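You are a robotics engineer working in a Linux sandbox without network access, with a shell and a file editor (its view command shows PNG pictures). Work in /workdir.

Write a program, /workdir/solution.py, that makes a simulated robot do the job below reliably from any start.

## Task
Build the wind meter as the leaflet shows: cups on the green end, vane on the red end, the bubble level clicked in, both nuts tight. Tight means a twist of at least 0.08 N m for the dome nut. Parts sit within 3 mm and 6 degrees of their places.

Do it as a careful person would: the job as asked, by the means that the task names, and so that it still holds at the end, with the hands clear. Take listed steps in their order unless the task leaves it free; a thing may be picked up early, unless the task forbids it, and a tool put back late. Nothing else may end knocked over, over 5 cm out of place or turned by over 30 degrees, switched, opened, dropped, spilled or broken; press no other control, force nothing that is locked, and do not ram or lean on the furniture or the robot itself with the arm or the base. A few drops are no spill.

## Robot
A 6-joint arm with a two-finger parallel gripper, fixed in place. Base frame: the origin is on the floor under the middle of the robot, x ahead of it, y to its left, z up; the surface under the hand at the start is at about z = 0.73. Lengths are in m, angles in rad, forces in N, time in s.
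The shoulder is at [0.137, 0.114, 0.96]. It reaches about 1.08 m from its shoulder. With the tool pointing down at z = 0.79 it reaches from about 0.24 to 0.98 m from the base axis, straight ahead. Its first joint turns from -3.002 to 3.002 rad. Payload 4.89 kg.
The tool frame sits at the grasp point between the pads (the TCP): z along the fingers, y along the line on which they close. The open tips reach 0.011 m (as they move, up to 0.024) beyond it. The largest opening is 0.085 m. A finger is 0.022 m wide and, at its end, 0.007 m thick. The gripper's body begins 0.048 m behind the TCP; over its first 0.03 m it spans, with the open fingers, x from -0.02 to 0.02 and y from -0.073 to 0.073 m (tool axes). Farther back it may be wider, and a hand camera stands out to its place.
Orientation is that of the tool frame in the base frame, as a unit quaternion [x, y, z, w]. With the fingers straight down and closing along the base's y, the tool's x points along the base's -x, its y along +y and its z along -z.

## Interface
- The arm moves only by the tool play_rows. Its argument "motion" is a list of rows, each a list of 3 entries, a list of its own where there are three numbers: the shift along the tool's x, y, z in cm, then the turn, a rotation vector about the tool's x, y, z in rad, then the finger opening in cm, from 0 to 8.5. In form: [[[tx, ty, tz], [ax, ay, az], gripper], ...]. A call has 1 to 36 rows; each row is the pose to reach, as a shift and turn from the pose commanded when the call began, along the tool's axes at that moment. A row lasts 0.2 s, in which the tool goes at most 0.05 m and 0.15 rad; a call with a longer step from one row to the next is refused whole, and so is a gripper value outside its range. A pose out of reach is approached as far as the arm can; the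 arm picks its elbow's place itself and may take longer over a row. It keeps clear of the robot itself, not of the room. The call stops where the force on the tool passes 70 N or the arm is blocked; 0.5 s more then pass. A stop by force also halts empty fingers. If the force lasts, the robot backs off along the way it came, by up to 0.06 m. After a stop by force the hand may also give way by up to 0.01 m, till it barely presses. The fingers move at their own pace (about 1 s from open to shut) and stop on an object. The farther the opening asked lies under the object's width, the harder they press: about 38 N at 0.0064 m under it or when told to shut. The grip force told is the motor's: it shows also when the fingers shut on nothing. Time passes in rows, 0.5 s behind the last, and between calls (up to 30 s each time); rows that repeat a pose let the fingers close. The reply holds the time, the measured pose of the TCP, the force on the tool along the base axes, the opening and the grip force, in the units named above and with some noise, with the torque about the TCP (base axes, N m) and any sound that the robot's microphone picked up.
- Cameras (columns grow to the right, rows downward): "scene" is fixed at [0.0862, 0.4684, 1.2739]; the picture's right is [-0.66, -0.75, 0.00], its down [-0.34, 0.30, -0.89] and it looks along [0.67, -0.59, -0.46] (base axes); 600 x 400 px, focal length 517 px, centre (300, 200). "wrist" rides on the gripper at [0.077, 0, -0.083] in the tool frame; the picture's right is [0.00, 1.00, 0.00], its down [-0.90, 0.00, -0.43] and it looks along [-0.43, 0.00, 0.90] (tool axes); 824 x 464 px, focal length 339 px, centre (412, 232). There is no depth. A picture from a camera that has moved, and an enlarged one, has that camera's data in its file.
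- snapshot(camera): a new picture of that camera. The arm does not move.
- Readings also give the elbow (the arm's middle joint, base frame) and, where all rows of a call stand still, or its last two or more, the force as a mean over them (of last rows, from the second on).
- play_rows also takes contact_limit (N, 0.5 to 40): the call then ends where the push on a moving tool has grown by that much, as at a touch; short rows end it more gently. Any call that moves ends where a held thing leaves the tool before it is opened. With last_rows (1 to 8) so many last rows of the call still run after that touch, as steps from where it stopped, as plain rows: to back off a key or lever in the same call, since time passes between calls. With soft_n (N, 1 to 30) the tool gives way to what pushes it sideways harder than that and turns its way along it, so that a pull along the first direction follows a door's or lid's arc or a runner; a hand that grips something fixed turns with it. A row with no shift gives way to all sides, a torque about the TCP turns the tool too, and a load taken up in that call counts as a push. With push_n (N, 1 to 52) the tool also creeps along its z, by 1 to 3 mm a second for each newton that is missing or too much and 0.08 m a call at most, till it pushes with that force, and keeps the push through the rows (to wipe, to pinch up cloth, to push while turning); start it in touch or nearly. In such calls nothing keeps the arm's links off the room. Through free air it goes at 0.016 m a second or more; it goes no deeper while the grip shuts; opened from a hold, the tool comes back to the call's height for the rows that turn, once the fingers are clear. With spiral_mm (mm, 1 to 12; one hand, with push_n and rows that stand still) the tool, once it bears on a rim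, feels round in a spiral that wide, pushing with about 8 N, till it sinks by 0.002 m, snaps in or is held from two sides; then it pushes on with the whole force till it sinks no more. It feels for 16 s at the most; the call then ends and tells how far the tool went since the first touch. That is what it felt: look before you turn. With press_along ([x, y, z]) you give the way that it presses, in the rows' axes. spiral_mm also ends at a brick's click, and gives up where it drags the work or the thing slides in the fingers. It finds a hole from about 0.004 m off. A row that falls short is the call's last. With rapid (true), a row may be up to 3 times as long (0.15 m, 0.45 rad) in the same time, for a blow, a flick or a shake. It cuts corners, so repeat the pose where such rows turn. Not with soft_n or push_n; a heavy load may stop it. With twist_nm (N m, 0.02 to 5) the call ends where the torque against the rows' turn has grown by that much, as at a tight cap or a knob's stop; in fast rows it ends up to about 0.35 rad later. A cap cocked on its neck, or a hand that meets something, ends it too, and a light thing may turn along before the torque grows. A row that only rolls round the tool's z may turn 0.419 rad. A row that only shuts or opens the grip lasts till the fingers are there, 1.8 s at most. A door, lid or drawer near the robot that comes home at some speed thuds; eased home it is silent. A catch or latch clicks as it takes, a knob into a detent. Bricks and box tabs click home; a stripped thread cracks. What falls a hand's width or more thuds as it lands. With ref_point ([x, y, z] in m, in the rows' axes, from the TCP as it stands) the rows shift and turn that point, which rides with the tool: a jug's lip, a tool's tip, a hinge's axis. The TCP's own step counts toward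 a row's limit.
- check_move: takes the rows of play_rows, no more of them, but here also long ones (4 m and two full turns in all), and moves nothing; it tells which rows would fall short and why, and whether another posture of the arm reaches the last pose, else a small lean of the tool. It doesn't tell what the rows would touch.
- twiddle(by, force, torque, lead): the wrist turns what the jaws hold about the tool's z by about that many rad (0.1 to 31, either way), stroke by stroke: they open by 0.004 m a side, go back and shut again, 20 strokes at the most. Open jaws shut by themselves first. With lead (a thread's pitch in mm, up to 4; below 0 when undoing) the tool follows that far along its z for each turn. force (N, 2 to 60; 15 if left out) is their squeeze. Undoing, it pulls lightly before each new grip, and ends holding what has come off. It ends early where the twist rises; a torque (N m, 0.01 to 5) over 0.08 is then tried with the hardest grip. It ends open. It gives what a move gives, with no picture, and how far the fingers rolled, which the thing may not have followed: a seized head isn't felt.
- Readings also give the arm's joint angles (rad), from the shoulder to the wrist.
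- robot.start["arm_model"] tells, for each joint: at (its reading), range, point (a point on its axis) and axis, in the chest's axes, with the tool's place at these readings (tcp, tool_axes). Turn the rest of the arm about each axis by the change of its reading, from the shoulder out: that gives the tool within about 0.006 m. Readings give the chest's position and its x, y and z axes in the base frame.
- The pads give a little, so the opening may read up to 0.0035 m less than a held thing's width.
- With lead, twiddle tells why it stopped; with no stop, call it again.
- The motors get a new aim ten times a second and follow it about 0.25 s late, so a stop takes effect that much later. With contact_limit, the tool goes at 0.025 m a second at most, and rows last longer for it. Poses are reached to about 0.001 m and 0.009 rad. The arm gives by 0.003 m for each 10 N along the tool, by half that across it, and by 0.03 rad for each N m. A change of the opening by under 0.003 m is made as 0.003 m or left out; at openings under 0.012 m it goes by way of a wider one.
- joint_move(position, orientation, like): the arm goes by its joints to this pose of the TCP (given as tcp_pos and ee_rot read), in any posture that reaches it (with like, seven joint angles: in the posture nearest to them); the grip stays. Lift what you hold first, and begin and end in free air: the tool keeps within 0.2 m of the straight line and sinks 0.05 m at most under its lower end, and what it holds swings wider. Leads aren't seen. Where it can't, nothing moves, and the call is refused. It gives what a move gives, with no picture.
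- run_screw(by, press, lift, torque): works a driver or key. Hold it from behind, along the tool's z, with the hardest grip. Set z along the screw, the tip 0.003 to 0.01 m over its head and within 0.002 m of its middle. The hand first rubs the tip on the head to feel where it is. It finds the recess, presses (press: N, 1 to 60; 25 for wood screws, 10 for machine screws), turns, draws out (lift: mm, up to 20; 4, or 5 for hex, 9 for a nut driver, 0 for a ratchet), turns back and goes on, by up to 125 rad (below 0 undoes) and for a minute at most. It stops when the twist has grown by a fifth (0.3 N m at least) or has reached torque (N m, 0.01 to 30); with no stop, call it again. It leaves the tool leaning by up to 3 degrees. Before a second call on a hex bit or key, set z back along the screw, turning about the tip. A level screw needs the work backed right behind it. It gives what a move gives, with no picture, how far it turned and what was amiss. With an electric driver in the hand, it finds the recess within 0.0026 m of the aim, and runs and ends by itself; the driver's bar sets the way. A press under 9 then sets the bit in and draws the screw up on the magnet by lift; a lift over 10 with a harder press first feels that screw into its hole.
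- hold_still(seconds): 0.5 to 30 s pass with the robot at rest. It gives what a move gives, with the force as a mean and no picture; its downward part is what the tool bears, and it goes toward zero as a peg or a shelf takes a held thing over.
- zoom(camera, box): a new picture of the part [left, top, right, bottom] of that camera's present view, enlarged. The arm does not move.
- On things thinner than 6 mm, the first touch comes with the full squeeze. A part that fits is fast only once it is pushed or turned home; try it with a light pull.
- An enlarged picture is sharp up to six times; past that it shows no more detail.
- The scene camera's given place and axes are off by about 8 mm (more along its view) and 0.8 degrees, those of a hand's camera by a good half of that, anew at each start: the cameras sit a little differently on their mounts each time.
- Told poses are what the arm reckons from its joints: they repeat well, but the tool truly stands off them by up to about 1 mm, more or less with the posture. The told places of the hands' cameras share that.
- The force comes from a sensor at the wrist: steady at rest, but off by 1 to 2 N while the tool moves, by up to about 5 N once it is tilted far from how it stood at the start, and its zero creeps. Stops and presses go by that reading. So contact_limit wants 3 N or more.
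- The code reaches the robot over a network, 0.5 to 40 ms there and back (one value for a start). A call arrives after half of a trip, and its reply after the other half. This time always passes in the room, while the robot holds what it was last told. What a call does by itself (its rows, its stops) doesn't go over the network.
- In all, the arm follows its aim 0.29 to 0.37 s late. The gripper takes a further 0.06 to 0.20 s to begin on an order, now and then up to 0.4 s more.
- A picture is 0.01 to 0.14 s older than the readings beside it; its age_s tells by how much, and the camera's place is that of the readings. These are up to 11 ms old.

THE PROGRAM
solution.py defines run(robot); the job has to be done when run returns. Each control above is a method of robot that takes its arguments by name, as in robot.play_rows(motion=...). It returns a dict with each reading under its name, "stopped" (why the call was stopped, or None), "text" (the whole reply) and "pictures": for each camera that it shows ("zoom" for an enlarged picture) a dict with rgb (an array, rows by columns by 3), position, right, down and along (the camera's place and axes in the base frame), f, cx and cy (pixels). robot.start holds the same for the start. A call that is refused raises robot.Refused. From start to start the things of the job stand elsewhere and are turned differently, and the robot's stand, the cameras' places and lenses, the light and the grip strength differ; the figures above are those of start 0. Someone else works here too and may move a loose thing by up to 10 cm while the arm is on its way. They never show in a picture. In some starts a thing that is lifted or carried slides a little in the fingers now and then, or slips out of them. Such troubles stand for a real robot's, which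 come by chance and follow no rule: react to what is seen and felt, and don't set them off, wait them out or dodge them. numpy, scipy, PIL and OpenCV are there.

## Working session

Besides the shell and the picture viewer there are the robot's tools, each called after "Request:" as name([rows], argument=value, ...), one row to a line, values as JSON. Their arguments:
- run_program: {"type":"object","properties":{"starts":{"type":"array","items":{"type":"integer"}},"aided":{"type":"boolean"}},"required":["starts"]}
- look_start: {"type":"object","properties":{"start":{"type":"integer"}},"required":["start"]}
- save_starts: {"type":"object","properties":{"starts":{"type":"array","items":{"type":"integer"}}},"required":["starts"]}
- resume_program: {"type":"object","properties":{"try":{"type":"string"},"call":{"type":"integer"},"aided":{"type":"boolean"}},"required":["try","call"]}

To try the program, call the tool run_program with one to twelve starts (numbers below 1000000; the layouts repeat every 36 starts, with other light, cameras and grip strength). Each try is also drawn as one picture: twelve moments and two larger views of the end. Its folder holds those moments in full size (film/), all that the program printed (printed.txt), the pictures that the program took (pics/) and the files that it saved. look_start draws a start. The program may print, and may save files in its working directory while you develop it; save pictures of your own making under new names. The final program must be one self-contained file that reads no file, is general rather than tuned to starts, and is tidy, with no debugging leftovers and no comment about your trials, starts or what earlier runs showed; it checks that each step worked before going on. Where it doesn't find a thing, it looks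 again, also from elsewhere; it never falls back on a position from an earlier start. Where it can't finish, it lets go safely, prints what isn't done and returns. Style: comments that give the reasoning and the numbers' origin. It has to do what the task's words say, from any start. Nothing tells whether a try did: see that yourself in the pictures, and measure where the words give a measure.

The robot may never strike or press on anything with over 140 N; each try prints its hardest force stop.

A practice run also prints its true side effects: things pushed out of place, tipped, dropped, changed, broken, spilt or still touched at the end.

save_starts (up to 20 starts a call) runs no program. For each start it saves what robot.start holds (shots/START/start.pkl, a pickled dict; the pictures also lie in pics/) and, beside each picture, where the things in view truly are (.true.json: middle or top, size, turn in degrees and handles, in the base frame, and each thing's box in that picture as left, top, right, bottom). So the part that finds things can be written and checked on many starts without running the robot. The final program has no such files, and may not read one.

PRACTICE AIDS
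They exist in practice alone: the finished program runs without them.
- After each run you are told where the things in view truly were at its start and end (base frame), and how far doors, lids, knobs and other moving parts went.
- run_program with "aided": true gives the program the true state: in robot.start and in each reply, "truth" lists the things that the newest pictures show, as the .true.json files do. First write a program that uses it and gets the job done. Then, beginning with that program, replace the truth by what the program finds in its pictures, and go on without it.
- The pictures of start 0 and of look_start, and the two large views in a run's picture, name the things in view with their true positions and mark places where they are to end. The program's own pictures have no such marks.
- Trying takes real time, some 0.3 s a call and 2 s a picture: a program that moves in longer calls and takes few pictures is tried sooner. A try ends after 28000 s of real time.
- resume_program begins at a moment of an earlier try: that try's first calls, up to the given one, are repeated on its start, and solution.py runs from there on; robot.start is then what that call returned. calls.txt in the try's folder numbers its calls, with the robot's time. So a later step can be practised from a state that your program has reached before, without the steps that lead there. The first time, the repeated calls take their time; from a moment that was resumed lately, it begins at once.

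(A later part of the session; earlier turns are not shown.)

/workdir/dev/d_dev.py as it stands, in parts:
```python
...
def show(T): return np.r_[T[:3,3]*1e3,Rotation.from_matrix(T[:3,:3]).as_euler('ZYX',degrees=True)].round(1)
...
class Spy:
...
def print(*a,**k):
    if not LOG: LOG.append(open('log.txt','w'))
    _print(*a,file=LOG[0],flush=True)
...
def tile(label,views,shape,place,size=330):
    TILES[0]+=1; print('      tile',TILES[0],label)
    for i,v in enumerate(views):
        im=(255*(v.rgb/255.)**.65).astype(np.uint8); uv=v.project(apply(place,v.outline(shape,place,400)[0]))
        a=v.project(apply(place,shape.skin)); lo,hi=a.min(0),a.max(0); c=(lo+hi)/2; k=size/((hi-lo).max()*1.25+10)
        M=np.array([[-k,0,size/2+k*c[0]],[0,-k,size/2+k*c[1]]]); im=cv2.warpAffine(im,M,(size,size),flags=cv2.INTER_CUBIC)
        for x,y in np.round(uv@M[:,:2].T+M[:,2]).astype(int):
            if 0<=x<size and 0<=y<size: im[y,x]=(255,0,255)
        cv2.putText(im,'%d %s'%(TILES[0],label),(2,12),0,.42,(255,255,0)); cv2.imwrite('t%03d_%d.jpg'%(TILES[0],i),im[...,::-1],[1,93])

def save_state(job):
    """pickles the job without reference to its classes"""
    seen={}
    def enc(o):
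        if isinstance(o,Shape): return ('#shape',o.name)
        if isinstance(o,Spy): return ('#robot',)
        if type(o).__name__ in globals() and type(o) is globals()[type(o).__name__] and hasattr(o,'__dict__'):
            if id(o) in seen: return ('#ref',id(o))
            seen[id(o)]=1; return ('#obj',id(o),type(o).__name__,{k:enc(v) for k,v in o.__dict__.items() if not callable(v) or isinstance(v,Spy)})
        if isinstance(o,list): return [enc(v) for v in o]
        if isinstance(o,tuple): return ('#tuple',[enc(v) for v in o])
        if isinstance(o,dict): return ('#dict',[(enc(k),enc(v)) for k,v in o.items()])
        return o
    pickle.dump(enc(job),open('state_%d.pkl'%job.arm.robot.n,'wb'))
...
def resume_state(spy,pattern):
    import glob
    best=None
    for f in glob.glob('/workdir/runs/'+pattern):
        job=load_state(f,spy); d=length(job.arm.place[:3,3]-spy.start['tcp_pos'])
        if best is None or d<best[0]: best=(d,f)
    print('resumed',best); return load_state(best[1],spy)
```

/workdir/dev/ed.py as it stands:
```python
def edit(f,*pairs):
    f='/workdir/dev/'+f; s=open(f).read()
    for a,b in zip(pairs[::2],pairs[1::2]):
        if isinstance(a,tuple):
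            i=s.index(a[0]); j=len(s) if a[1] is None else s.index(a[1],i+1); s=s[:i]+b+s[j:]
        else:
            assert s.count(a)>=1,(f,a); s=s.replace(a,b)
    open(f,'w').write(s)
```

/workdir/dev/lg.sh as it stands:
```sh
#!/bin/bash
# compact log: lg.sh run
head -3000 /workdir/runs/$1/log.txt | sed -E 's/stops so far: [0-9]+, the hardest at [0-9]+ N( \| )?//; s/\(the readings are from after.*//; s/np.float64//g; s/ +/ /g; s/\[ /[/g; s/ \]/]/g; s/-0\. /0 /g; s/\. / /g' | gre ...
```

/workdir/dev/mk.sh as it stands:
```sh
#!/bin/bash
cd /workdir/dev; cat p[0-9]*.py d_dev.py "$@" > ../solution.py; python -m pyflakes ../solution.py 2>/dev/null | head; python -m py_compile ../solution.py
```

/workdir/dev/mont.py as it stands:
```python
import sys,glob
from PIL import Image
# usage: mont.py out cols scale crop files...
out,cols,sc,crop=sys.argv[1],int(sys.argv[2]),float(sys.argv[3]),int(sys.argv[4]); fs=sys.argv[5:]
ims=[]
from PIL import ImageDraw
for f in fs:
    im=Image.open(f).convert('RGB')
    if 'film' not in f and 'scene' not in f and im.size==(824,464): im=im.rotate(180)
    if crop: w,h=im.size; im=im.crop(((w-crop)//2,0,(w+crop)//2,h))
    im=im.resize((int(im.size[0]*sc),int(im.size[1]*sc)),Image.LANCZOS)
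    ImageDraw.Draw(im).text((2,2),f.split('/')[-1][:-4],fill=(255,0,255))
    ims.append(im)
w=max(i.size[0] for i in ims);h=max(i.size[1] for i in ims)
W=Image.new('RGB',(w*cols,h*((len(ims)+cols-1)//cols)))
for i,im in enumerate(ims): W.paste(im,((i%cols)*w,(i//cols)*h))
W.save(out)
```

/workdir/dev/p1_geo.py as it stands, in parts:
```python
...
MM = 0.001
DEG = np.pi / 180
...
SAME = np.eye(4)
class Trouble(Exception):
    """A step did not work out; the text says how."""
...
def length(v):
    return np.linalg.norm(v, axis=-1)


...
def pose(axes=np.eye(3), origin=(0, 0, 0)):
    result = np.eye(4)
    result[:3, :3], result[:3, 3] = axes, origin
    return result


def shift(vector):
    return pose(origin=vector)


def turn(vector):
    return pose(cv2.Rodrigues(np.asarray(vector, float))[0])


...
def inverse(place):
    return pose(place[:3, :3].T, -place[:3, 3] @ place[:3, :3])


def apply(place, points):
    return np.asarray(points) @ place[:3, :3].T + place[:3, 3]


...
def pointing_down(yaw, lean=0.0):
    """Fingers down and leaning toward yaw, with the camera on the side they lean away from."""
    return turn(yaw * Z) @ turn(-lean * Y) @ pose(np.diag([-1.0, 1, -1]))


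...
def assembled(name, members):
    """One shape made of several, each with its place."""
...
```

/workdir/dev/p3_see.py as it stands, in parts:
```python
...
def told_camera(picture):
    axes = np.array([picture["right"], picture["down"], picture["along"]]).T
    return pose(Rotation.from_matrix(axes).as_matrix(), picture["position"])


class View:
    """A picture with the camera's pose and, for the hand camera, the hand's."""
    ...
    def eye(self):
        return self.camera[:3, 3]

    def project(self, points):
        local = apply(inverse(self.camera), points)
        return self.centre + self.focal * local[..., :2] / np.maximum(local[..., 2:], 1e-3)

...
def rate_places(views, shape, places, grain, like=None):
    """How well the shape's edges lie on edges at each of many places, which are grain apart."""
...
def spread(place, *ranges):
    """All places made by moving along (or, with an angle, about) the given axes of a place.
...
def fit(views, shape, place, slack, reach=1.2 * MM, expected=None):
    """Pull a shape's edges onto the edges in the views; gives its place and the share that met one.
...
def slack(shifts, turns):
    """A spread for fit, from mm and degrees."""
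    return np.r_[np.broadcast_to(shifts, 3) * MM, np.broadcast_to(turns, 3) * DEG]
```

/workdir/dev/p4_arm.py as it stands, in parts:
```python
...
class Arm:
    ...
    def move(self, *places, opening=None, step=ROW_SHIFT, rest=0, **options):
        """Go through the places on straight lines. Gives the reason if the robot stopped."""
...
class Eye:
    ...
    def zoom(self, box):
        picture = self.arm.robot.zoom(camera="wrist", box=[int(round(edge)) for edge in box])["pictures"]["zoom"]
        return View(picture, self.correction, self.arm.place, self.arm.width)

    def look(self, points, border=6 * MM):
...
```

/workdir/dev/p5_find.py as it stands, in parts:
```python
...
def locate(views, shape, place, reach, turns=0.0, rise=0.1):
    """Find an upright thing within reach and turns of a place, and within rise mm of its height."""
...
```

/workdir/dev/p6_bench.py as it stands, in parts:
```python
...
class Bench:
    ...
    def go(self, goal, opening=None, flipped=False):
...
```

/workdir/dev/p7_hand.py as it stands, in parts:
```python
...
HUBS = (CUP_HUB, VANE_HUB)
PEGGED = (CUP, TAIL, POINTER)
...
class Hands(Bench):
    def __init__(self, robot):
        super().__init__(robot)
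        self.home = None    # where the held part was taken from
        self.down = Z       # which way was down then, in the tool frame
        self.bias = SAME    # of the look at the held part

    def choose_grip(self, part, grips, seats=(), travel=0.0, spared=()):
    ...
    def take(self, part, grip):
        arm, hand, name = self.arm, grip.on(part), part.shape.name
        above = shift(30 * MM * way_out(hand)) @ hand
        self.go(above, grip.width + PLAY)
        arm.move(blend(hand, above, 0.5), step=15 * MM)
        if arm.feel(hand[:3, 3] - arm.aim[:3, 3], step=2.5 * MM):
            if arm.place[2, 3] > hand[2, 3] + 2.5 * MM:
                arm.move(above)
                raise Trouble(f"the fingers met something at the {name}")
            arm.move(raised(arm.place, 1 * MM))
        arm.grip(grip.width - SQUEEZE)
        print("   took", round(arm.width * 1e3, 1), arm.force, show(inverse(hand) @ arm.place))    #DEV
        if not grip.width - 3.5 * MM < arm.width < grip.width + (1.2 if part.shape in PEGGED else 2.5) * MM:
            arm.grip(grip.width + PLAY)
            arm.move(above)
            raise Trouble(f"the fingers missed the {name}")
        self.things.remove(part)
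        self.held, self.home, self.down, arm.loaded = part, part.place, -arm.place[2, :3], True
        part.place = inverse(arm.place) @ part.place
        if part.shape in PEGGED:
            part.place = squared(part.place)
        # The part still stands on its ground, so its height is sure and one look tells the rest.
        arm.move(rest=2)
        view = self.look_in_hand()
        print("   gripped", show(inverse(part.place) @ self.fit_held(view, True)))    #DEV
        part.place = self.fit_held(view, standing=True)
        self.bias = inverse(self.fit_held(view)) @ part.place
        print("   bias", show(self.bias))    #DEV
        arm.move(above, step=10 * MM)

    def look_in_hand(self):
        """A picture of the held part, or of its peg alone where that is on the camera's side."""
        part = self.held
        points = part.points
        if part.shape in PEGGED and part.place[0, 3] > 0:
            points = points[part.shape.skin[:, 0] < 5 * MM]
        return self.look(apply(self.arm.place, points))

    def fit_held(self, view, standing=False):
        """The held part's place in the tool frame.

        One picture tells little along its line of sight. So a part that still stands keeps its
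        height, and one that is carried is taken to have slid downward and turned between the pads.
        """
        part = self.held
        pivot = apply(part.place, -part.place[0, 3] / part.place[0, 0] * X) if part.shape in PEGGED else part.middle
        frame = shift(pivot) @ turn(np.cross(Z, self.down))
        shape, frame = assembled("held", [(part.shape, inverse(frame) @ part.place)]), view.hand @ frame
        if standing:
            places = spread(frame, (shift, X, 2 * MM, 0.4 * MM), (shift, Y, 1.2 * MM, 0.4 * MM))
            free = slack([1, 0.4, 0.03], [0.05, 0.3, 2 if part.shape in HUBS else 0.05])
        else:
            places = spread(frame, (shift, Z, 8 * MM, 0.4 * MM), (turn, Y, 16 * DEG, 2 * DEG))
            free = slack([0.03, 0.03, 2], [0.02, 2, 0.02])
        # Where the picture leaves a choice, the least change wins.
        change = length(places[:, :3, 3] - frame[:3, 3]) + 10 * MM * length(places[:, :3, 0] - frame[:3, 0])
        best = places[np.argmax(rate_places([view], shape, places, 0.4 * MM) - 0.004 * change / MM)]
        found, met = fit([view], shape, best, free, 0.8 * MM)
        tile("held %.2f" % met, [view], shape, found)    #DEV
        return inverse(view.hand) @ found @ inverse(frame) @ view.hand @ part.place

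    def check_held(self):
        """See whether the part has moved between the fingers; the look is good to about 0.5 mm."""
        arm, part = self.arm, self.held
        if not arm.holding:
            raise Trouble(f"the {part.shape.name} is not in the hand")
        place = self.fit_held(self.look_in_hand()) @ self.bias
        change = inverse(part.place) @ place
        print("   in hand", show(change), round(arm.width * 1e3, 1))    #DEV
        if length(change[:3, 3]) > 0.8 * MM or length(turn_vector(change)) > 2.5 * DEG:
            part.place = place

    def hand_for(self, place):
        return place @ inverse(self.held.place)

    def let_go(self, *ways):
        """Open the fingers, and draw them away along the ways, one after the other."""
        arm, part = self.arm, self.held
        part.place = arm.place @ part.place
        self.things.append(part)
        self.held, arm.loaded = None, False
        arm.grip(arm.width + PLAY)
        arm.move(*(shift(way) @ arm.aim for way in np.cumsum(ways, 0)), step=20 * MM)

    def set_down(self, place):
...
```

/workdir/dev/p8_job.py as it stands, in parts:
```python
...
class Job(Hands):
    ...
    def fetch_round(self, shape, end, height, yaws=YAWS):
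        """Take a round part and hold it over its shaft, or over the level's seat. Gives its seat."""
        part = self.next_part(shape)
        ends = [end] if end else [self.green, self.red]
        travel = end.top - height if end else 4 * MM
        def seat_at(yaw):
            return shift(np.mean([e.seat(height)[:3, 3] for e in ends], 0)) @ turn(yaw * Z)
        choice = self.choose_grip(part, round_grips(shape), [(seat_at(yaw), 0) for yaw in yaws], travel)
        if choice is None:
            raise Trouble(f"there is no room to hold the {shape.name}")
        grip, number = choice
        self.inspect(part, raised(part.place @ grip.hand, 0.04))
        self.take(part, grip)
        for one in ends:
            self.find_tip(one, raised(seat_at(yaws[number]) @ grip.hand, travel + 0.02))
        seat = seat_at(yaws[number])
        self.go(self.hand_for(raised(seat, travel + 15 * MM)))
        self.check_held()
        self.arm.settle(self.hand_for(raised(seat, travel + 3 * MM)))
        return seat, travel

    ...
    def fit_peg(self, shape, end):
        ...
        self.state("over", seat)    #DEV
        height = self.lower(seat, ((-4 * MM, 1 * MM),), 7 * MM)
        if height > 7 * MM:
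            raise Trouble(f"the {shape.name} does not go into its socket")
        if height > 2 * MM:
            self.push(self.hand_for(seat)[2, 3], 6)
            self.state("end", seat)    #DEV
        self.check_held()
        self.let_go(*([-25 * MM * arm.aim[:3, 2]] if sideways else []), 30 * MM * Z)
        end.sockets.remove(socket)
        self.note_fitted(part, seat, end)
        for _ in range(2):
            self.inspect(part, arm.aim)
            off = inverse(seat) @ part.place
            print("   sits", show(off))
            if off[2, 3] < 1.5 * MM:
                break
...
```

Request:
resume_program(try="017_start0", call=360)

```text
start 0: the program ran to its end; ended at 873 s after 145 calls; force stops 0; side effects: wd cup3 is still touched; picture: runs/019_start0/film.png
truly, at the start (base frame, m): cross arm on its foot middle [0.768, -0.125, 0.806], turned -90.0 degrees; speed sensor middle [0.67, 0.191, 0.742], turned 94.0 degrees; tall housing middle [0.61, 0.115, 0.763], turned 170.0 degrees; ball bearing middle [0.653, 0.055, 0.752], turned -90.0 degrees; cup hub middle [0.861, -0.017, 0.749], turned 176.0 degrees; wind cup middle [0.839, 0.267, 0.744], turned 168.0 degrees; wind cup middle [0.8, 0.126, 0.764], turned 90.0 degrees; wind cup middle [0.738, 0.126, 0.764], turned 90.0 degrees; direction sensor middle [0.911, -0.152, 0.742], turned 79.0 degrees; short housing middle [0.603, -0.113, 0.752], turned -30.0 degrees; ball bearing middle [0.653, -0.305, 0.752], turned -90.0 degrees; vane hub middle [0.672, -0.397, 0.749], turned -54.0 degrees; vane tail middle [0.756, -0.39, 0.783], turned -90.0 degrees; vane pointer middle [0.831, -0.367, 0.761], turned -90.0 degrees; dome nut middle [0.598, 0.217, 0.747],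 turned 125.0 degrees; dome nut middle [0.579, -0.266, 0.747], turned 99.0 degrees
truly, at the end (base frame, m): cross arm on its foot middle [0.768, -0.123, 0.806], turned -89.0 degrees; tall housing middle [0.766, -0.009, 0.815], turned 157.0 degrees; cup hub middle [0.766, -0.009, 0.854], turned -161.0 degrees; wind cup middle [0.782, 0.039, 0.86], turned 79.0 degrees; wind cup middle [0.8, 0.127, 0.764], turned 90.0 degrees; wind cup middle [0.799, -0.046, 0.862], turned -41.0 degrees; short housing middle [0.77, -0.238, 0.804], turned -29.0 degrees; vane hub middle [0.77, -0.238, 0.832], turned -95.0 degrees; vane tail middle [0.775, -0.174, 0.856], turned 85.0 degrees; vane pointer middle [0.766, -0.279, 0.835], turned -95.0 degrees; dome nut middle [0.598, 0.218, 0.747], turned 125.0 degrees; dome nut middle [0.579, -0.266, 0.747], turned 99.0 degrees; bubble level middle [0.768, -0.123, 0.796], turned 111.0 degrees; green kit board middle [0.748, -0.124, 0.734], turned -90.0 degrees; cup holder middle [0.793, 0.115, 0.75], turned 90.0 degrees; left bearing peg middle [0.653, 0.056, 0.745], turned -90.0 degrees
```

```bash
cd /workdir/dev; ./lg.sh 019_start0
```

```text
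resumed ((0.00029999999999998545), '/workdir/runs/017_start0/state_360.pkl')
## 9 call 360 t 0
 seen vane tail 0.65 [755 -339.6 764.1 -89.9 -0.3 0.] moved [-0.6 0 -0.4 0 -0.3 0.]
 grip 2.9 [16 0 21.9 180 0 180.] 12
 took 6.1 [0.44 -0.8 -0.84] [-0.1 -0.1 0.1 -0.1 0.2 0.1]
 gripped [0.6 -0.8 0 0 0.1 0.]
 bias [0 0 0.1 0 -0.8 -0.]
 in hand [0 0.1 -0.1 0 -0.3 -0.] 6.1
 rotor 0.62 [769.6 -238.2 820.4 -89.1 0.5 0.1] moved [-1.5 0.5 1 0.3 0.5 0.1]
 in hand [0 0 -0.8 0 -0.1 -0.] 6.1
 over [0.4 0.1 14.9 -0.1 0 0.1] [0.59 -0.38 -0.89]
 [382 play_rows] stopped in row 18: CONTACT
 lowered [0.5 -0.5 -0.3 -0.1 0 0.1] [0.97 -0.55 -0.1]
 in hand [0 0 0 0 -5.8 0.] 6.1
 seen vane tail 0.58 [770.8 -224.5 839.6 86.3 5.7 2.3] moved [0.3 -1.4 1.3 -4.6 5.7 2.3]
 sits [0.3 -1.4 1.3 -4.6 5.7 2.3]
## 10 call 391 t 659.8
 seen vane pointer 0.71 [830.3 -339.7 763.7 -90.5 -0.1 10.] moved [-0.6 0.2 -0.8 -0.8 -0.1 10.]
 grip 0.9 [13 0 21.9 180 0 180.] 12
 [398 play_rows] stopped in row 6: CONTACT
 took 6.1 [0.72 -0.45 -0.24] [0.2 -0.1 -1.5 -0.1 0.1 -0.1]
 gripped [-0.1 -0.2 0 0 0.1 0.]
 bias [-0.1 0 -0.6 0 3.7 -0.]
 in hand [-0.1 0.1 -0.2 0 4.3 0.] 6.1
 rotor 0.52 [769.5 -238.9 821.4 -94.3 -0.6 0.] moved [0.7 -0.1 2.1 -5.2 -0.6 0.]
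 in hand [1.1 0 -5 0 -9.8 -0.] 6.1
 over [0.3 -0.2 14.7 0 -0.3 -0.] [0.24 -0.42 -0.08]
 lowered [0.5 0.1 -3.4 0 -0.4 0.1] [0.51 -1.22 0.23]
 in hand [1 0 6.1 0 -7.3 0.] 6.1
 seen vane pointer 0.6 [768.5 -252.3 839.3 -94.6 3 0.2] moved [0.1 0 1 -0.3 3 0.2]
 sits [0.1 0 1 -0.3 3 0.2]
## 11 call 422 t 712.1
## 12 call 422 t 712.1
 seen wind cup 0.77 [874.5 258.8 742 167.2 -12.4 90.5] moved [1.3 2.8 -1.1 3.1 1.7 -2.3]
 grip 2.8 [22 19.2 0 -180 0 -90.] 12
 took 6.1 [0.82 -0.57 -0.7] [1 -0.2 0.3 0.2 0.1 -0.1]
 gripped [-0.1 0.1 -0.6 -0.1 0 -0.]
 bias [0 0 0 0 0 0.]
 in hand [0 0.2 0 0.1 0 0.] 6.1
 rotor 0.69 [764.7 -8.9 842.2 78.6 -0.1 0.] moved [-0.2 0.1 0.4 0.3 -0.1 0.]
 in hand [0 0.1 0 -0.4 0 0.] 6.1
 over [0.1 -0.2 15.4 -0.2 0 -0.] [0.67 -3.06 3.75]
 [447 play_rows] stopped in row 19: CONTACT
 lowered [0.3 -0.1 -0.1 -0.2 0 -0.] [0.69 -3.32 4.38]
 in hand [0.9 6.6 -0.1 -14.1 -0.1 0.] 6.1
 seen wind cup 0.5 [766.6 5.2 861.6 79.1 5.9 -0.] moved [0.8 0.9 0.9 0.5 5.9 -0.]
 sits [0.8 0.9 0.9 0.5 5.9 -0.]
## 13 call 455 t 783.3
 seen wind cup 0.78 [731 90.3 765 90 0.9 4.3] moved [0.4 1.6 2.9 1.1 -2 1.2]
 grip 0.5 [16 0 21.9 180 0 180.] 36
 took 6.1 [0.21 -0.98 -0.11] [0.4 -0.4 -1.2 -0.3 0.3 -0.1]
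 gripped [-0.2 0.9 0.1 0 0 0.]
 bias [0.6 0.4 -4.1 -1.5 -14.4 0.2]
 in hand [-0.1 0 0.1 0 0.5 0.] 6.1
 rotor 0.51 [764.3 -8.7 842.8 79.2 0.3 0.1] moved [0.1 0.5 1.1 0.6 0.3 0.1]
 in hand [0 -0.8 8 0.1 1.2 0.] 6.1
 over [0.1 0.5 15.7 0 0 0.2] [0.53 -0.81 -0.72]
 [480 play_rows] stopped in row 10: CONTACT
 lowered [0.3 0.1 8.7 0 0.2 0.2] [-0.64 0.19 -0.17]
 [483 play_rows] stopped in row 6: CONTACT
 lowered [1.2 0.8 8.8 0 0 0.2] [0.6 -0.61 -0.13]
 [486 play_rows] stopped in row 6: CONTACT
 lowered [0.2 -0.1 8.6 0 0 0.2] [0.51 -0.57 -0.31]
 [489 play_rows] stopped in row 6: CONTACT
 lowered [0.5 0.8 8.8 0 0 0.2] [0.65 -0.78 -0.61]
 [492 play_rows] stopped in row 6: CONTACT
 lowered [1.2 0.1 8.6 -0.1 0 0.2] [0.94 -0.21 -0.61]
 [495 play_rows] stopped in row 6: CONTACT
 lowered [0.8 1.4 8.7 -0.1 0 0.2] [1.15 -0.53 -0.74]
 [498 play_rows] stopped in row 5: CONTACT
 lowered [0.4 -0.8 8.9 -0.1 0 0.3] [3.07 0.57 -0.3]
 [501 play_rows] stopped in row 6: CONTACT
 lowered [-0.7 0.3 8.9 -0.1 -0.3 0.2] [2.74 -2.04 -0.83]
 [504 play_rows] stopped in row 6: CONTACT
 lowered [1.1 0.5 8.8 0 0 0.2] [0.56 -0.24 -0.2]
TROUBLE the wind cup does not go into its socket
```

```bash
cd /workdir/dev; grep tile ../runs/019_start0/log.txt | tr -s ' ' | tr '\n' ';'; cd ../runs/019_start0; python ../../dev/mont.py /tmp/m.png 6 0.9 0 $(grep 'tile.*held' log.txt | awk '{printf "t%03d_0.jpg ", $2}')
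```

```text
 tile 1 seen; tile 2 held 0.63; tile 3 held 0.63; tile 4 held 0.63; tile 5 held 0.75; tile 6 rotor; tile 7 held 0.29; tile 8 held 0.27; tile 9 seen; tile 10 seen; tile 11 held 0.76; tile 12 held 0.76; tile 13 held 0.78; tile 14 held 0.87; tile 15 rotor; tile 16 held 0.37; tile 17 held 0.46; tile 18 seen; tile 19 seen; tile 20 held 0.62; tile 21 held 0.62; tile 22 held 0.62; tile 23 held 0.43; tile 24 rotor; tile 25 held 0.68; tile 26 held 0.27; tile 27 seen; tile 28 seen; tile 29 held 0.55; tile 30 held 0.55; tile 31 held 0.57; tile 32 held 0.53; tile 33 rotor; tile 34 held 0.41;
```

View /tmp/m.png

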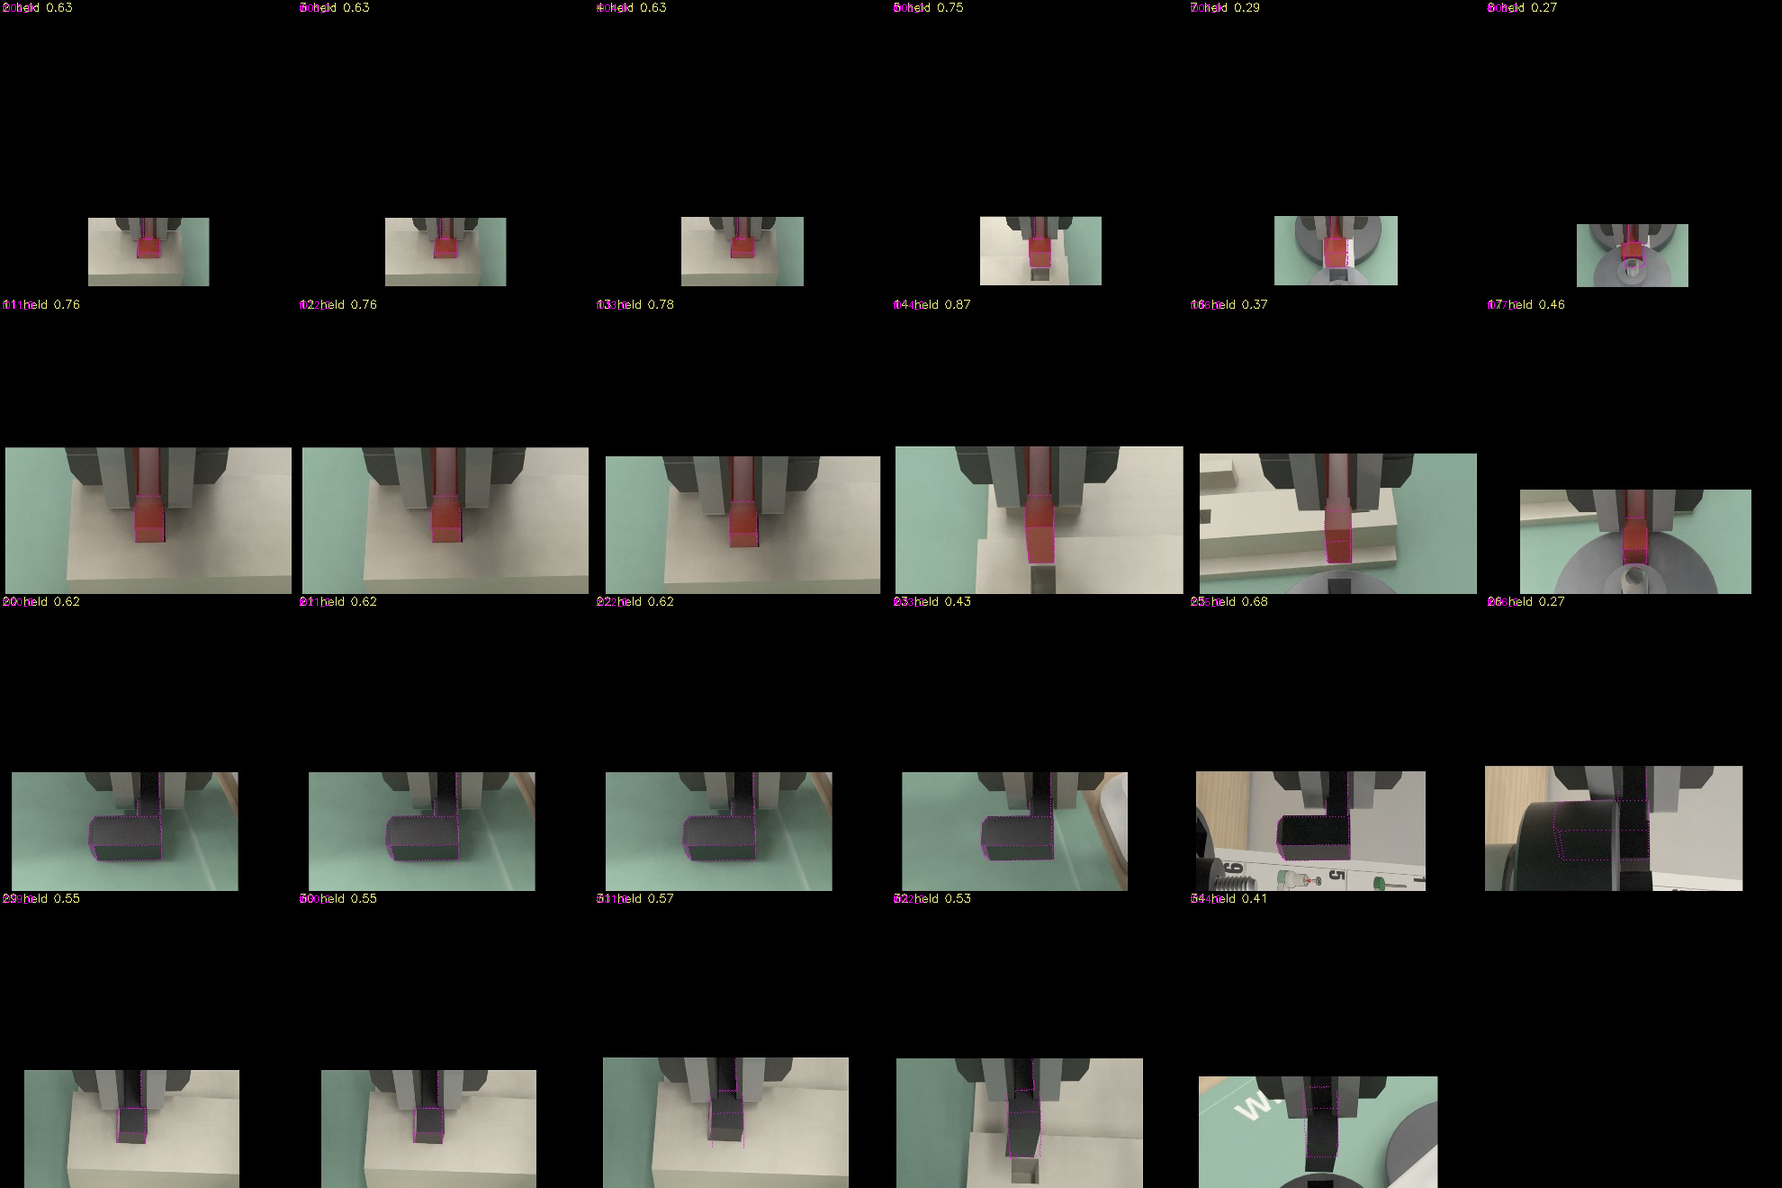

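```bash
cd /workdir/dev; cat > /tmp/e.py <<'E'
import sys; sys.path.insert(0,'/workdir/dev')
from ed import edit
edit('p4_arm.py',
"        return View(picture, self.correction, self.arm.place, self.arm.width)\n",
"        hand = told_camera(picture) @ inverse(self.mount)\n        if length((inverse(hand) @ self.arm.place)[:3, 3]) > 0.35 * MM: print('      hand off', show(inverse(hand) @ self.arm.place))    #DEV\n        return View(picture, self.correction, hand, self.arm.width)\n")
edit('p7_hand.py',
("        # The part still stands on its ground, so its height is sure","    def look_in_hand"),
'''        arm.move(rest=2)
        if part.shape not in PEGGED:
            # The part still stands on its ground, so its height is sure and one look tells the rest.
            view = self.look_in_hand()
            dump_held(self, view, "standing")    #DEV
            place, met = locate([view], part.shape, view.hand @ part.place, 2.5 * MM, 2 * DEG * (part.shape in HUBS))
            print("   gripped", round(met, 2), show(inverse(view.hand @ part.place) @ place)); tile("gripped", [view], part.shape, place)    #DEV
            part.place = inverse(view.hand) @ place
        arm.move(above, step=10 * MM)

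''',
("    def fit_held(self","    def hand_for(self"),
'''    def check_held(self):
        """See whether the part has moved between the fingers.

        One picture tells little along its line of sight, so the part is taken to have slid
        downward, and to have turned between the pads, and only where that fits clearly better.
        """
        arm, part = self.arm, self.held
        if not arm.holding:
            raise Trouble(f"the {part.shape.name} is not in the hand")
        view = self.look_in_hand()
        dump_held(self, view, "carried")    #DEV
        pivot = apply(part.place, -part.place[0, 3] / part.place[0, 0] * X) if part.shape in PEGGED else part.middle
        frame = shift(pivot) @ turn(np.cross(Z, self.down))
        shape, frame = assembled("held", [(part.shape, inverse(frame) @ part.place)]), view.hand @ frame
        stayed, met = fit([view], shape, frame, slack([0.05, 0.3, 0.4], [0.02, 0.3, 0.02]), 0.8 * MM)
        places = spread(stayed, (shift, Z, 6 * MM, 0.4 * MM), (turn, Y, 16 * DEG, 2 * DEG))
        moved = places[rate_places([view], shape, places, 0.4 * MM).argmax()]
        moved, better = fit([view], shape, moved, slack([0.05, 0.1, 1], [0.02, 1.5, 0.02]), 0.8 * MM)
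        print("   in hand", round(met, 2), show(inverse(frame) @ stayed), round(better, 2), show(inverse(frame) @ moved), round(arm.width * 1e3, 1))    #DEV
        tile("held %.2f" % met, [view], shape, stayed)    #DEV
        part.place = inverse(view.hand) @ (moved if better > met + 0.15 else stayed) @ inverse(frame) @ view.hand @ part.place

''',
"        self.bias = SAME    # of the look at the held part\n","")
edit('p8_job.py',"        self.check_held()\n        self.let_go(*(","        self.let_go(*(")
edit('d_dev.py',"def save_state(job):",'''def dump_held(job,v,kind):
    pickle.dump(dict(png=cv2.imencode('.png',v.rgb)[1],told=v.told,camera=v.camera,hand=v.hand,opening=v.opening,focal=v.focal,centre=v.centre,
        name=job.held.shape.name,place=job.held.place,down=job.down,kind=kind),open('held_%04d.pkl'%job.arm.robot.n,'wb'))
def save_state(job):''',
"a=v.project(apply(place,shape.skin)); lo,hi=a.min(0),a.max(0);","a=v.project(apply(place,shape.skin)); lo,hi=np.maximum(a.min(0),0),np.minimum(a.max(0),v.size);")
E
python /tmp/e.py; ./mk.sh e5.py
```

```text
(no output)
```

Request:
resume_program(try="017_start8", call=157)

```text
start 8: the program ran to its end; ended at 768 s after 306 calls; force stops 0; side effects: none; picture: runs/020_start8/film.png
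truly, at the start (base frame, m): cross arm on its foot middle [0.835, -0.056, 0.806], turned -99.0 degrees; speed sensor middle [0.967, -0.015, 0.742], turned 33.0 degrees; tall housing middle [0.671, 0.004, 0.763], turned 28.0 degrees; ball bearing middle [0.703, 0.105, 0.752], turned -90.0 degrees; cup hub middle [0.646, 0.219, 0.749], turned -26.0 degrees; wind cup middle [0.874, 0.279, 0.744], turned -40.0 degrees; wind cup middle [0.85, 0.176, 0.764], turned 90.0 degrees; wind cup middle [0.76, 0.15, 0.752], turned 100.0 degrees; direction sensor middle [0.689, -0.099, 0.742], turned -100.0 degrees; short housing middle [0.956, -0.348, 0.752], turned 55.0 degrees; ball bearing middle [0.703, -0.255, 0.752], turned -90.0 degrees; vane hub middle [0.64, -0.174, 0.749], turned -133.0 degrees; vane tail middle [0.806, -0.34, 0.783], turned -90.0 degrees; vane pointer middle [0.881, -0.317, 0.761], turned -90.0 degrees; dome nut middle [0.685, 0.157, 0.747], turned -120.0 degrees; dome nut middle [0.642, -0.065, 0.747], turned 158.0 degrees
truly, at the end (base frame, m): cross arm on its foot middle [0.832, -0.056, 0.806], turned -97.0 degrees; tall housing middle [0.848, 0.058, 0.815], turned 44.0 degrees; cup hub middle [0.848, 0.058, 0.854], turned -35.0 degrees; wind cup middle [0.874, 0.279, 0.744], turned -40.0 degrees; wind cup middle [0.85, 0.176, 0.764], turned 90.0 degrees; wind cup middle [0.76, 0.15, 0.751], turned 101.0 degrees; short housing middle [0.817, -0.17, 0.804], turned 71.0 degrees; vane hub middle [0.817, -0.17, 0.832], turned -91.0 degrees; vane tail middle [0.819, -0.105, 0.856], turned 89.0 degrees; vane pointer middle [0.817, -0.192, 0.814], turned 89.0 degrees; dome nut middle [0.685, 0.157, 0.747], turned -120.0 degrees; dome nut middle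 [0.642, -0.065, 0.747], turned 158.0 degrees; bubble level middle [0.832, -0.056, 0.796], turned 41.0 degrees; vane holder middle [0.843, -0.318, 0.75], turned -90.0 degrees; right bearing peg middle [0.703, -0.255, 0.745], turned -90.0 degrees; blue plug middle [0.874, -0.55, 0.736], turned 0.0 degrees
```

```bash
cd /workdir/dev; ./lg.sh 020_start8
```

```text
resumed ((9.999999999998899e-05), '/workdir/runs/017_start8/state_157.pkl')
## 5 call 157 t 0
 grip 5.8 [0 0 24.2 180 0 180.] 12
 hand off [0.5 0.1 -0.3 0 -0.1 0.]
 seen ball bearing 0.9 [703.8 106.7 748.7 0.1 0 0.] moved [-0.8 0.4 -0.3 0 0 0.]
 took 18.8 [0.17 0.65 0.68] [-0.1 0 -0.5 0.2 0 0.2]
 gripped 0.89 [-0.1 0.5 0 0 0 -0.]
 hand off [0.4 0.3 0 0 0 0.]
 tip 0.94 [854.3 59.3 873.7] moved [0.09 -0.49 0.03]
 hand off [0.4 0.1 0 0 0 0.]
 in hand 0.94 [0 0 -0.1 0 -0.2 0.] 0.95 [0 0 -0.1 0 -0.5 0.] 18.8
 free [0.79 0.86 0.54]
 [175 play_rows] stopped in row 7: CONTACT
 touch [0 0 37 0.1 -0.2 -0.] [0.2 0.39 1.28]
 push 1.3 [-0.95 0.54 5.9] [-0.09 -0.01] 0.0188
 push 1.1 [-1.43 0.94 9.6] [0.11 0.19] 0.0188
 eased [0.2 0 36.9 0.1 -0.2 -0.] [0.19 0.26 1.34]
 pulled [0.1 0 37.8 0.1 -0.2 -0.] [0.03 0.27 -0.12]
 pulled [0.4 -0.1 38.8 0.1 -0.2 -0.] [0.05 0.15 0.51]
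 pulled [0.3 -0.1 39.5 0.1 -0.2 -0.] [0.08 0.46 0.17]
 push 29.1 [-0.65 0.41 3.33] [0.11 -0.11] 0.0188
 push 28.8 [-1.42 0.77 8.25] [0.31 0.09] 0.0188
 push 28.2 [-1.05 2.3 11.68] [0.31 0.09] 0.0188
 push 26.9 [-0.17 3.96 13.66] [0.51 -0.11] 0.0188
 push 24.3 [0.36 5 13.76] [0.41 -0.31] 0.0188
 push 21.3 [0.81 5.01 13.05] [0.31 -0.31] 0.0188
 push 18.6 [0.64 4.65 13.48] [0.41 -0.21] 0.0188
 push 16.7 [0.58 5.2 14.26] [0.31 -0.41] 0.0188
 push 14.1 [-0.26 4.94 13.79] [0.11 -0.61] 0.0188
 push 11.7 [-0.24 5.08 13.52] [0.41 -0.31] 0.0185
 push 9.2 [-0.34 5.11 12.84] [0.41 -0.41] 0.0185
 push 6.4 [-0.65 5.08 12.8] [0.81 -0.61] 0.0185
 push 3.4 [-0.52 5.25 12.55] [0.81 -0.41] 0.0185
 push 1.6 [1.67 4.29 11.96] [0.01 -0.61] 0.0185
 push -2.4 [-0.77 2.78 11.93] [0.71 -0.51] 0.0191
 push -5.6 [0.24 2.51 10.27] [0.61 -0.71] 0.0224
 end [0.3 -0.4 2.6 0.1 -0.1 0.3] [3.08 0.17 0.92]
 bearing seen at [2 0 34.5 0 0 0.]
 [213 play_rows] stopped in row 6: CONTACT
 tips touch 36.650637255001506 0.0096
 push 36.6 [-1.28 0.3 5.57] [-0.16 -0.59] 0.0096
 push 36.5 [-1.81 0.59 9.29] [-0.06 -0.49] 0.0096
 push 36.0 [-1.37 2.28 12.87] [0.14 0.11] 0.0096
 push 35.7 [-1.14 4.24 16.37] [0.34 0.21] 0.0096
 push 35.2 [-0.69 6.01 20.25] [0.84 0.21] 0.0099
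 push 34.9 [-0.26 7.49 23.5] [0.94 -0.29] 0.0106
 push 33.5 [0.1 9.41 26.73] [1.04 -0.09] 0.0106
 push 30.6 [1.42 8.8 25.68] [0.74 -1.39] 0.0106
 push 28.0 [1.46 8.93 25.96] [0.84 -0.99] 0.0109
 push 26.2 [1.49 9.45 26.4] [1.04 -0.89] 0.0109
 push 24.0 [1.36 10.93 27.63] [1.14 -0.69] 0.0109
 push 21.8 [0.77 10.81 27.77] [1.24 -1.09] 0.0109
 push 19.0 [0.28 10.85 27.01] [1.54 -1.29] 0.0076
 push 18.5 [1.95 11.44 29.15] [1.54 -0.29] 0.0076
 push 18.0 [0.74 13.69 33.] [1.94 0.11] 0.0076
 push 18.0 [1.15 16.21 37.37] [1.84 -0.19] 0.0076
 push 17.6 [1.64 18.71 42.2] [1.64 -0.49] 0.0079
 push 7.0 [1.88 15.78 36.1] [0.84 -3.59] 0.0076
 push 5.2 [0.87 12.8 29.06] [0.84 -3.59] 0.0073
 push 2.2 [1.58 10.81 28.91] [1.34 -1.59] 0.0073
 push 0.1 [0.84 11.03 29.02] [1.44 -1.89] 0.0073
 push -0.2 [2.76 11.45 31.84] [1.44 -1.59] 0.0073
 [237 play_rows] stopped in row 5: the held thing left the tool; the commanded pose is now the measured one
 tips short ((-0.00024936274499853806), False)
## 6 call 238 t 426.3
 grip 5.9 [0 0 24.2 150 0 -180.] 12
 seen ball bearing 0.92 [704.4 -253.7 749.1 0.1 0 0.] moved [-0.6 -0.1 0.1 0 0 0.]
 took 18.8 [0.6 0.66 0.31] [-0.2 -0.1 -0.6 -0.1 0.1 0.1]
 gripped 0.9 [0.1 0.5 0 0 0 -0.]
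 hand off [0.1 -0.3 -0.3 0 0 0.]
 tip 0.97 [815 -169.2 852.3] moved [-3.17 -1.28 -0.01]
 hand off [0 -0.1 -0.6 0 -0.1 0.1]
 in hand 0.94 [0 0 0 0 -0.2 -0.] 0.95 [0 0 0 0 -0.4 0.] 18.8
 free [0.08 1.16 0.64]
 [256 play_rows] stopped in row 7: CONTACT
 touch [-0.2 -0.2 36.7 0.1 -0.1 -0.1] [0.49 0.4 0.87]
 push 0.9 [-0.63 0.75 5.7] [-0.16 -0.14] 0.0188
 push 0.5 [-1 0.98 8.88] [-0.26 -0.24] 0.0188
 eased [-0.1 -0.3 36.3 0.1 -0.1 -0.1] [0.45 0.74 0.92]
 pulled [-0.2 -0.2 36.3 0.1 0 -0.] [0.19 0.59 -2.22]
 pulled [0.1 -0.4 38.2 0.1 -0.1 -0.1] [-0.24 0.53 0.18]
 pulled [0.1 -0.2 39.1 0.1 -0.1 -0.1] [-0.39 0.65 0.28]
 push 28.6 [-1.12 1.25 4.33] [-0.06 -0.34] 0.0188
 push 28.1 [-1.72 1.37 8.97] [0.04 -0.54] 0.0188
 push 27.4 [-3.15 -0.7 12.82] [0.74 -0.54] 0.0188
 push 23.9 [-1.94 -1.62 13.34] [0.64 -0.24] 0.0185
 push 22.6 [-1.06 -1.3 13.51] [0.84 -0.34] 0.0182
 push 20.1 [-0.59 -1.97 13.36] [0.94 -0.24] 0.0182
 push 17.5 [-0.42 -1.68 12.95] [0.84 -0.34] 0.0182
 push 14.8 [-0.3 -1.85 13.05] [0.94 -0.24] 0.0182
 push 12.5 [-0.37 -1.92 13.19] [0.74 -0.14] 0.0182
 push 10.0 [-0.49 -1.23 13.29] [0.84 -0.24] 0.0175
 push 8.3 [-2.05 -2.54 14.64] [0.94 -0.14] 0.0175
 push 6.1 [0 -3.39 14.06] [0.84 0.06] 0.0175
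 push 3.4 [-3.01 -2.82 14.32] [1.04 -0.04] 0.0175
 push 0.1 [-0.97 -3.91 14.19] [0.84 -0.14] 0.0175
 push -1.6 [-2.71 -3 13.99] [0.94 0.06] 0.0175
 push -4.8 [0.02 -3.83 14.15] [1.14 0.26] 0.0188
 end [0.7 0.3 3.5 0.1 0.1 -0.] [1.16 1.09 0.86]
 bearing seen at [2 -0.5 33.5 0 0 0.]
 [294 play_rows] stopped in row 7: CONTACT
 tips touch 34.89567295083851 0.0096
 push 34.8 [-0.75 1.49 5.55] [-0.2 -0.3] 0.0096
 push 34.6 [-1.37 1.41 9.18] [-0.1 -0.5] 0.0096
 push 34.3 [-1.86 -0.51 12.91] [0.4 -0.8] 0.0096
 push 33.1 [-1.77 -2.67 16.94] [0.7 -1.] 0.0096
 push 32.0 [-1.18 -4.19 18.72] [0.9 -0.4] 0.0099
 push 29.4 [-1.23 -3.87 17.68] [0.9 0.1] 0.0099
 push 26.5 [-0.92 -4.56 17.3] [0.7 -0.3] 0.0099
 push 24.4 [-2.42 -5.4 19.91] [1.1 -0.2] 0.0099
 push 21.9 [-1.69 -5.38 19.39] [1.2 0.] 0.0099
 push 19.8 [-0.85 -5.3 18.7] [1.3 0.2] 0.0099
 push 16.7 [-0.64 -5.4 19.01] [1.3 0.2] 0.0099
 push 14.9 [-0.95 -5.06 19.04] [1.4 0.2] 0.0099
 push 12.0 [-1.73 -5.53 19.36] [1.8 0.1] 0.0099
 push 9.9 [-1.85 -5.56 19.09] [1.8 0.1] 0.0099
 push 7.7 [0.02 -6.62 19.13] [1.8 0.1] 0.0106
 push 5.1 [0.81 -7.03 19.29] [1.5 0.5] 0.0106
 push 2.2 [-0.84 -6.11 19.09] [1.7 0.2] 0.0099
 push -0.4 [-0.95 -6.23 19.66] [1.8 0.5] 0.0106
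 push -0.9 [-0.04 -6.57 21.16] [1.8 0.5] 0.0106
 tips short ((-0.0009043270491615463), False)
## 7 call 316 t 532.1
 grip 10.0 [0 0 25.2 -150 0 180.] 2
 hand off [0.4 0.2 -0.3 0 -0.1 -0.]
 hand off [0.2 0.5 0.1 -0.1 0 -0.1]
 seen cup hub 0.81 [646.4 220.3 738.1 -26.2 0 0.] moved [-0.3 -0.7 0.1 0 0 0.]
 took 41.9 [-0.36 0.36 0.47] [0.1 -0.4 0.4 -0.1 -0.1 0.]
 hand off [0.5 0 0 0 0 -0.1]
 gripped 0.68 [-0.5 0 -0.1 0.1 0 -0.]
 tip 0.89 [848.6 59.2 873.7] moved [-5.7 -0.11 0.02]
 in hand 0.66 [0 0 0 0 0 -0.] 0.66 [0 0 0.1 0 0 -0.] 41.9
 [337 play_rows] stopped in row 10: CONTACT
 lowered [0.3 0.2 1 0.1 0.1 -0.1] [0.91 0.99 0.91]
## 8 call 340 t 568.6
 grip 9.8 [0 0 25.2 -90 0 -180.] 0
 hand off [-0.4 -0.4 0.1 0 -0.1 0.1]
 seen vane hub 0.65 [641.1 -172.6 737.8 -132.5 0 0.] moved [0.5 -0.3 -0.2 0 0 0.]
 took 41.9 [-0.41 0.96 0.4] [-0.1 0.3 -0.1 0 -0.1 0.2]
 hand off [-0.2 -0.3 -0.2 0 -0.1 0.1]
 gripped 0.67 [-0.9 0.5 0 0.1 0 0.]
 tip 0.96 [817.9 -169.1 852.3] moved [2.91 0.14 0.01]
 in hand 0.72 [0 0 0 0 -0.1 -0.] 0.72 [-0.1 0 0 0 -0.2 -0.] 41.9
 [359 play_rows] stopped in row 8: CONTACT
 lowered [0.1 0.3 0.1 0 -0.1 0.2] [0.53 0.6 1.4]
## 9 call 362 t 601.9
 seen vane tail 0.6 [806.8 -288 764.9 -89.8 -0.3 0.] moved [-0.5 -0.8 0.5 0.1 -0.3 0.]
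 grip 3.8 [16 0 21.9 180 0 180.] 12
 took 5.9 [0.05 1.12 0.83] [-0.1 -0.1 0 0.1 0.1 -0.2]
 hand off [-0.6 0 -0.3 0 -0.2 0.]
 in hand 0.65 [0 0.5 -0.2 0 -0.1 -0.] 0.89 [-0.1 0.5 -1.4 0 -0.2 -0.] 5.9
 hand off [-0.1 0.7 -0.2 0 -0.1 -0.2]
 hand off [0.3 0.8 0.1 -0.1 -0.1 -0.2]
 rotor 0.64 [817.9 -169.1 820.6 -98.3 0.2 0.1] moved [0 0 -0.2 0 0.2 0.1]
 hand off [0.2 1.1 0.2 -0.1 0 -0.1]
 in hand 0.83 [0 0 0 0 0.1 -0.] 0.83 [0 0 0 0 0.1 -0.] 5.9
 over [0.3 0 14.8 0.1 0.2 -0.] [0.18 0.86 0.72]
 [383 play_rows] stopped in row 7: CONTACT
 lowered [-0.2 0 11.7 0.1 0.2 -0.] [-0.01 0.64 0.55]
 [386 play_rows] stopped in row 5: CONTACT
 lowered [0 -1 12.3 0.1 0.2 -0.] [-0.07 -0.29 0.73]
 [389 play_rows] stopped in row 7: CONTACT
 lowered [-0.4 0 11.8 0.1 0.2 -0.] [0.22 0.56 -0.22]
 [392 play_rows] stopped in row 6: CONTACT
 lowered [0.3 -0.4 12.4 0.1 0.3 -0.] [-0.57 -1.23 0.94]
 [395 play_rows] stopped in row 17: CONTACT
 lowered [-0.7 -0.1 1.6 0.1 0.2 -0.] [0.72 1.23 0.85]
 hand off [-0.1 1.3 -0.3 0 -0.2 -0.2]
 seen vane tail 0.6 [818.3 -154.7 839.6 88.2 5.6 -3.4] moved [0.8 1.7 -0.1 6.6 5.6 -3.4]
 sits [0.8 1.7 -0.1 6.6 5.6 -3.4]
## 10 call 402 t 672.3
 hand off [-0.2 0.2 -0.2 -0.1 -0.1 0.]
 seen vane pointer 0.7 [881.7 -288.5 765.4 -89.9 0.7 6.4] moved [-0.3 -0.8 0.9 -0.3 0.7 6.4]
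 grip 2.7 [13 0 21.9 180 0 180.] 12
 [409 play_rows] stopped in row 6: CONTACT
 took 5.9 [0.29 0.76 1.23] [-0.4 -0.1 -1.6 -0.1 0 -0.2]
 hand off [-0.8 0.1 -0.3 -0.1 -0.1 0.1]
 in hand 0.32 [0 0.2 -0.3 0 0 0.] 0.59 [0.3 0.2 -5.7 0 -14.2 0.] 5.9
 hand off [-0.7 -0.1 -0.2 -0.1 -0.1 -0.1]
 hand off [-0.6 0 -0.3 -0.1 -0.1 0.1]
 rotor 0.54 [818 -168.8 821.8 -90.9 -0.3 -0.] moved [-0.3 0 1 7.5 -0.3 -0.]
 hand off [-0.4 -0.2 -0.5 0 -0.1 0.1]
 in hand 0.56 [0 0 0 0 0 0.] 0.39 [0 0.1 -1 0 -3.8 -0.] 5.9
 over [1.2 -0.5 15.8 -0.2 -0.2 0.1] [-1.35 -7.14 14.67]
 [425 play_rows] stopped in row 7: CONTACT
 lowered [1.4 -0.3 12.9 -0.1 -0.1 0.1] [-0.38 0.88 0.09]
 [428 play_rows] stopped in row 6: CONTACT
 lowered [1.2 1 12.9 -0.1 -0.1 0.1] [-0.08 0.74 -1.04]
 [431 play_rows] stopped in row 6: CONTACT
 lowered [1.4 -0.8 12.8 -0.1 -0.1 0.1] [-0.22 0.87 -0.82]
 [434 play_rows] stopped in row 5: CONTACT
 lowered [0.7 -0.4 13.2 -0.1 -0.1 0.1] [-0.34 0.29 0.35]
 [437 play_rows] stopped in row 13: CONTACT
 lowered [2.6 0.4 7 -0.1 -0.1 0.1] [-0.15 1.37 -0.84]
 push 6.7 [-0.31 1.23 2.31] [0.27 -2.31] 0.0059
 push 6.6 [-0.45 -0.66 7.33] [0.27 -2.51] 0.0059
 end [2.7 0.1 7.1 -0.1 -0.2 0.] [0.08 1.82 -0.77]
 hand off [-0.3 -0.1 -0.4 0 -0.1 0.]
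 seen vane pointer 0.29 [818.4 -172.9 842.8 -91.3 2.8 0.4] moved [-9.3 0.5 3.1 -0.4 2.8 0.4]
TROUBLE the vane pointer is not where it was
 hand off [0.4 -0.1 -0.2 0 -0.1 -0.1]
 again 5 of 5 []
## 10 call 463 t 767.8
Traceback (most recent call last):
 File "solution.py", line 1958, in run
 try: steps[job.k](); break
 ~~~~~~~~~~~~^^
 File "solution.py", line 1953, in <lambda>
 lambda:job.fit_peg(TAIL,r),lambda:job.fit_peg(POINTER,r),lambda:None,
 ~~~~~~~~~~~^^^^^^^^^^^
 File "solution.py", line 1808, in fit_peg
 part = min((t for t in self.loose if t.shape is shape), key=lambda t: t.place[2, 2])
ValueError: min() iterable argument is empty
```

```bash
cd /workdir/dev; cat > e6.py <<'E'

def run(robot):
    spy=Spy(robot); job=resume_state(spy,'017_*/state_*.pkl'); arm=job.arm; job.down=Z
    def rd(tag,r):
        P=pose(Rotation.from_quat(r["ee_rot"]).as_matrix(), r["tcp_pos"]) if 'tcp_pos' in r else None
        out=[tag,r.get('clock'),'tcp-aim',show(inverse(arm.aim)@P) if P is not None else None]
        for k,p in r.get('pictures',{}).items():
            if k in('wrist','zoom'): out+=['cam-aim',show(inverse(arm.aim)@told_camera(p)@inverse(job.eye.mount)),p.get('age_s')]
        print(*out)
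    p=job.red.tip+60*MM*Z
    first=True
    for yaw in (90,-90,0):
        job.go(shift(p)@pointing_down(yaw*DEG))
        print('yaw',yaw,'arm',show(inverse(arm.aim)@arm.place))
        for k in range(2):
            r=spy.zoom(camera='wrist',box=[300,200,500,312]); rd('zoom',r)
            if first: print(r.keys(),r['pictures']['zoom'].keys(),r['text'],r['pictures']['zoom']['position'],r['pictures']['zoom']['right'],r.get('ee_rot')); first=False
        for k in range(3):
            r=spy.hold_still(seconds=0.5); rd('hold',r)
        for k in range(3):
            r=spy.play_rows(motion=[[[0,0,0],[0,0,0],100*arm.opening]]*2); rd('rows',r)
        r=spy.zoom(camera='wrist',box=[300,200,500,312]); rd('zoom',r)
        for k in range(8):
            arm.move(arm.aim@shift(0.3*MM*X),rest=1); print('step',k,show(inverse(arm.aim)@arm.place))
E
./mk.sh e6.py
```

```text
(no output)
```

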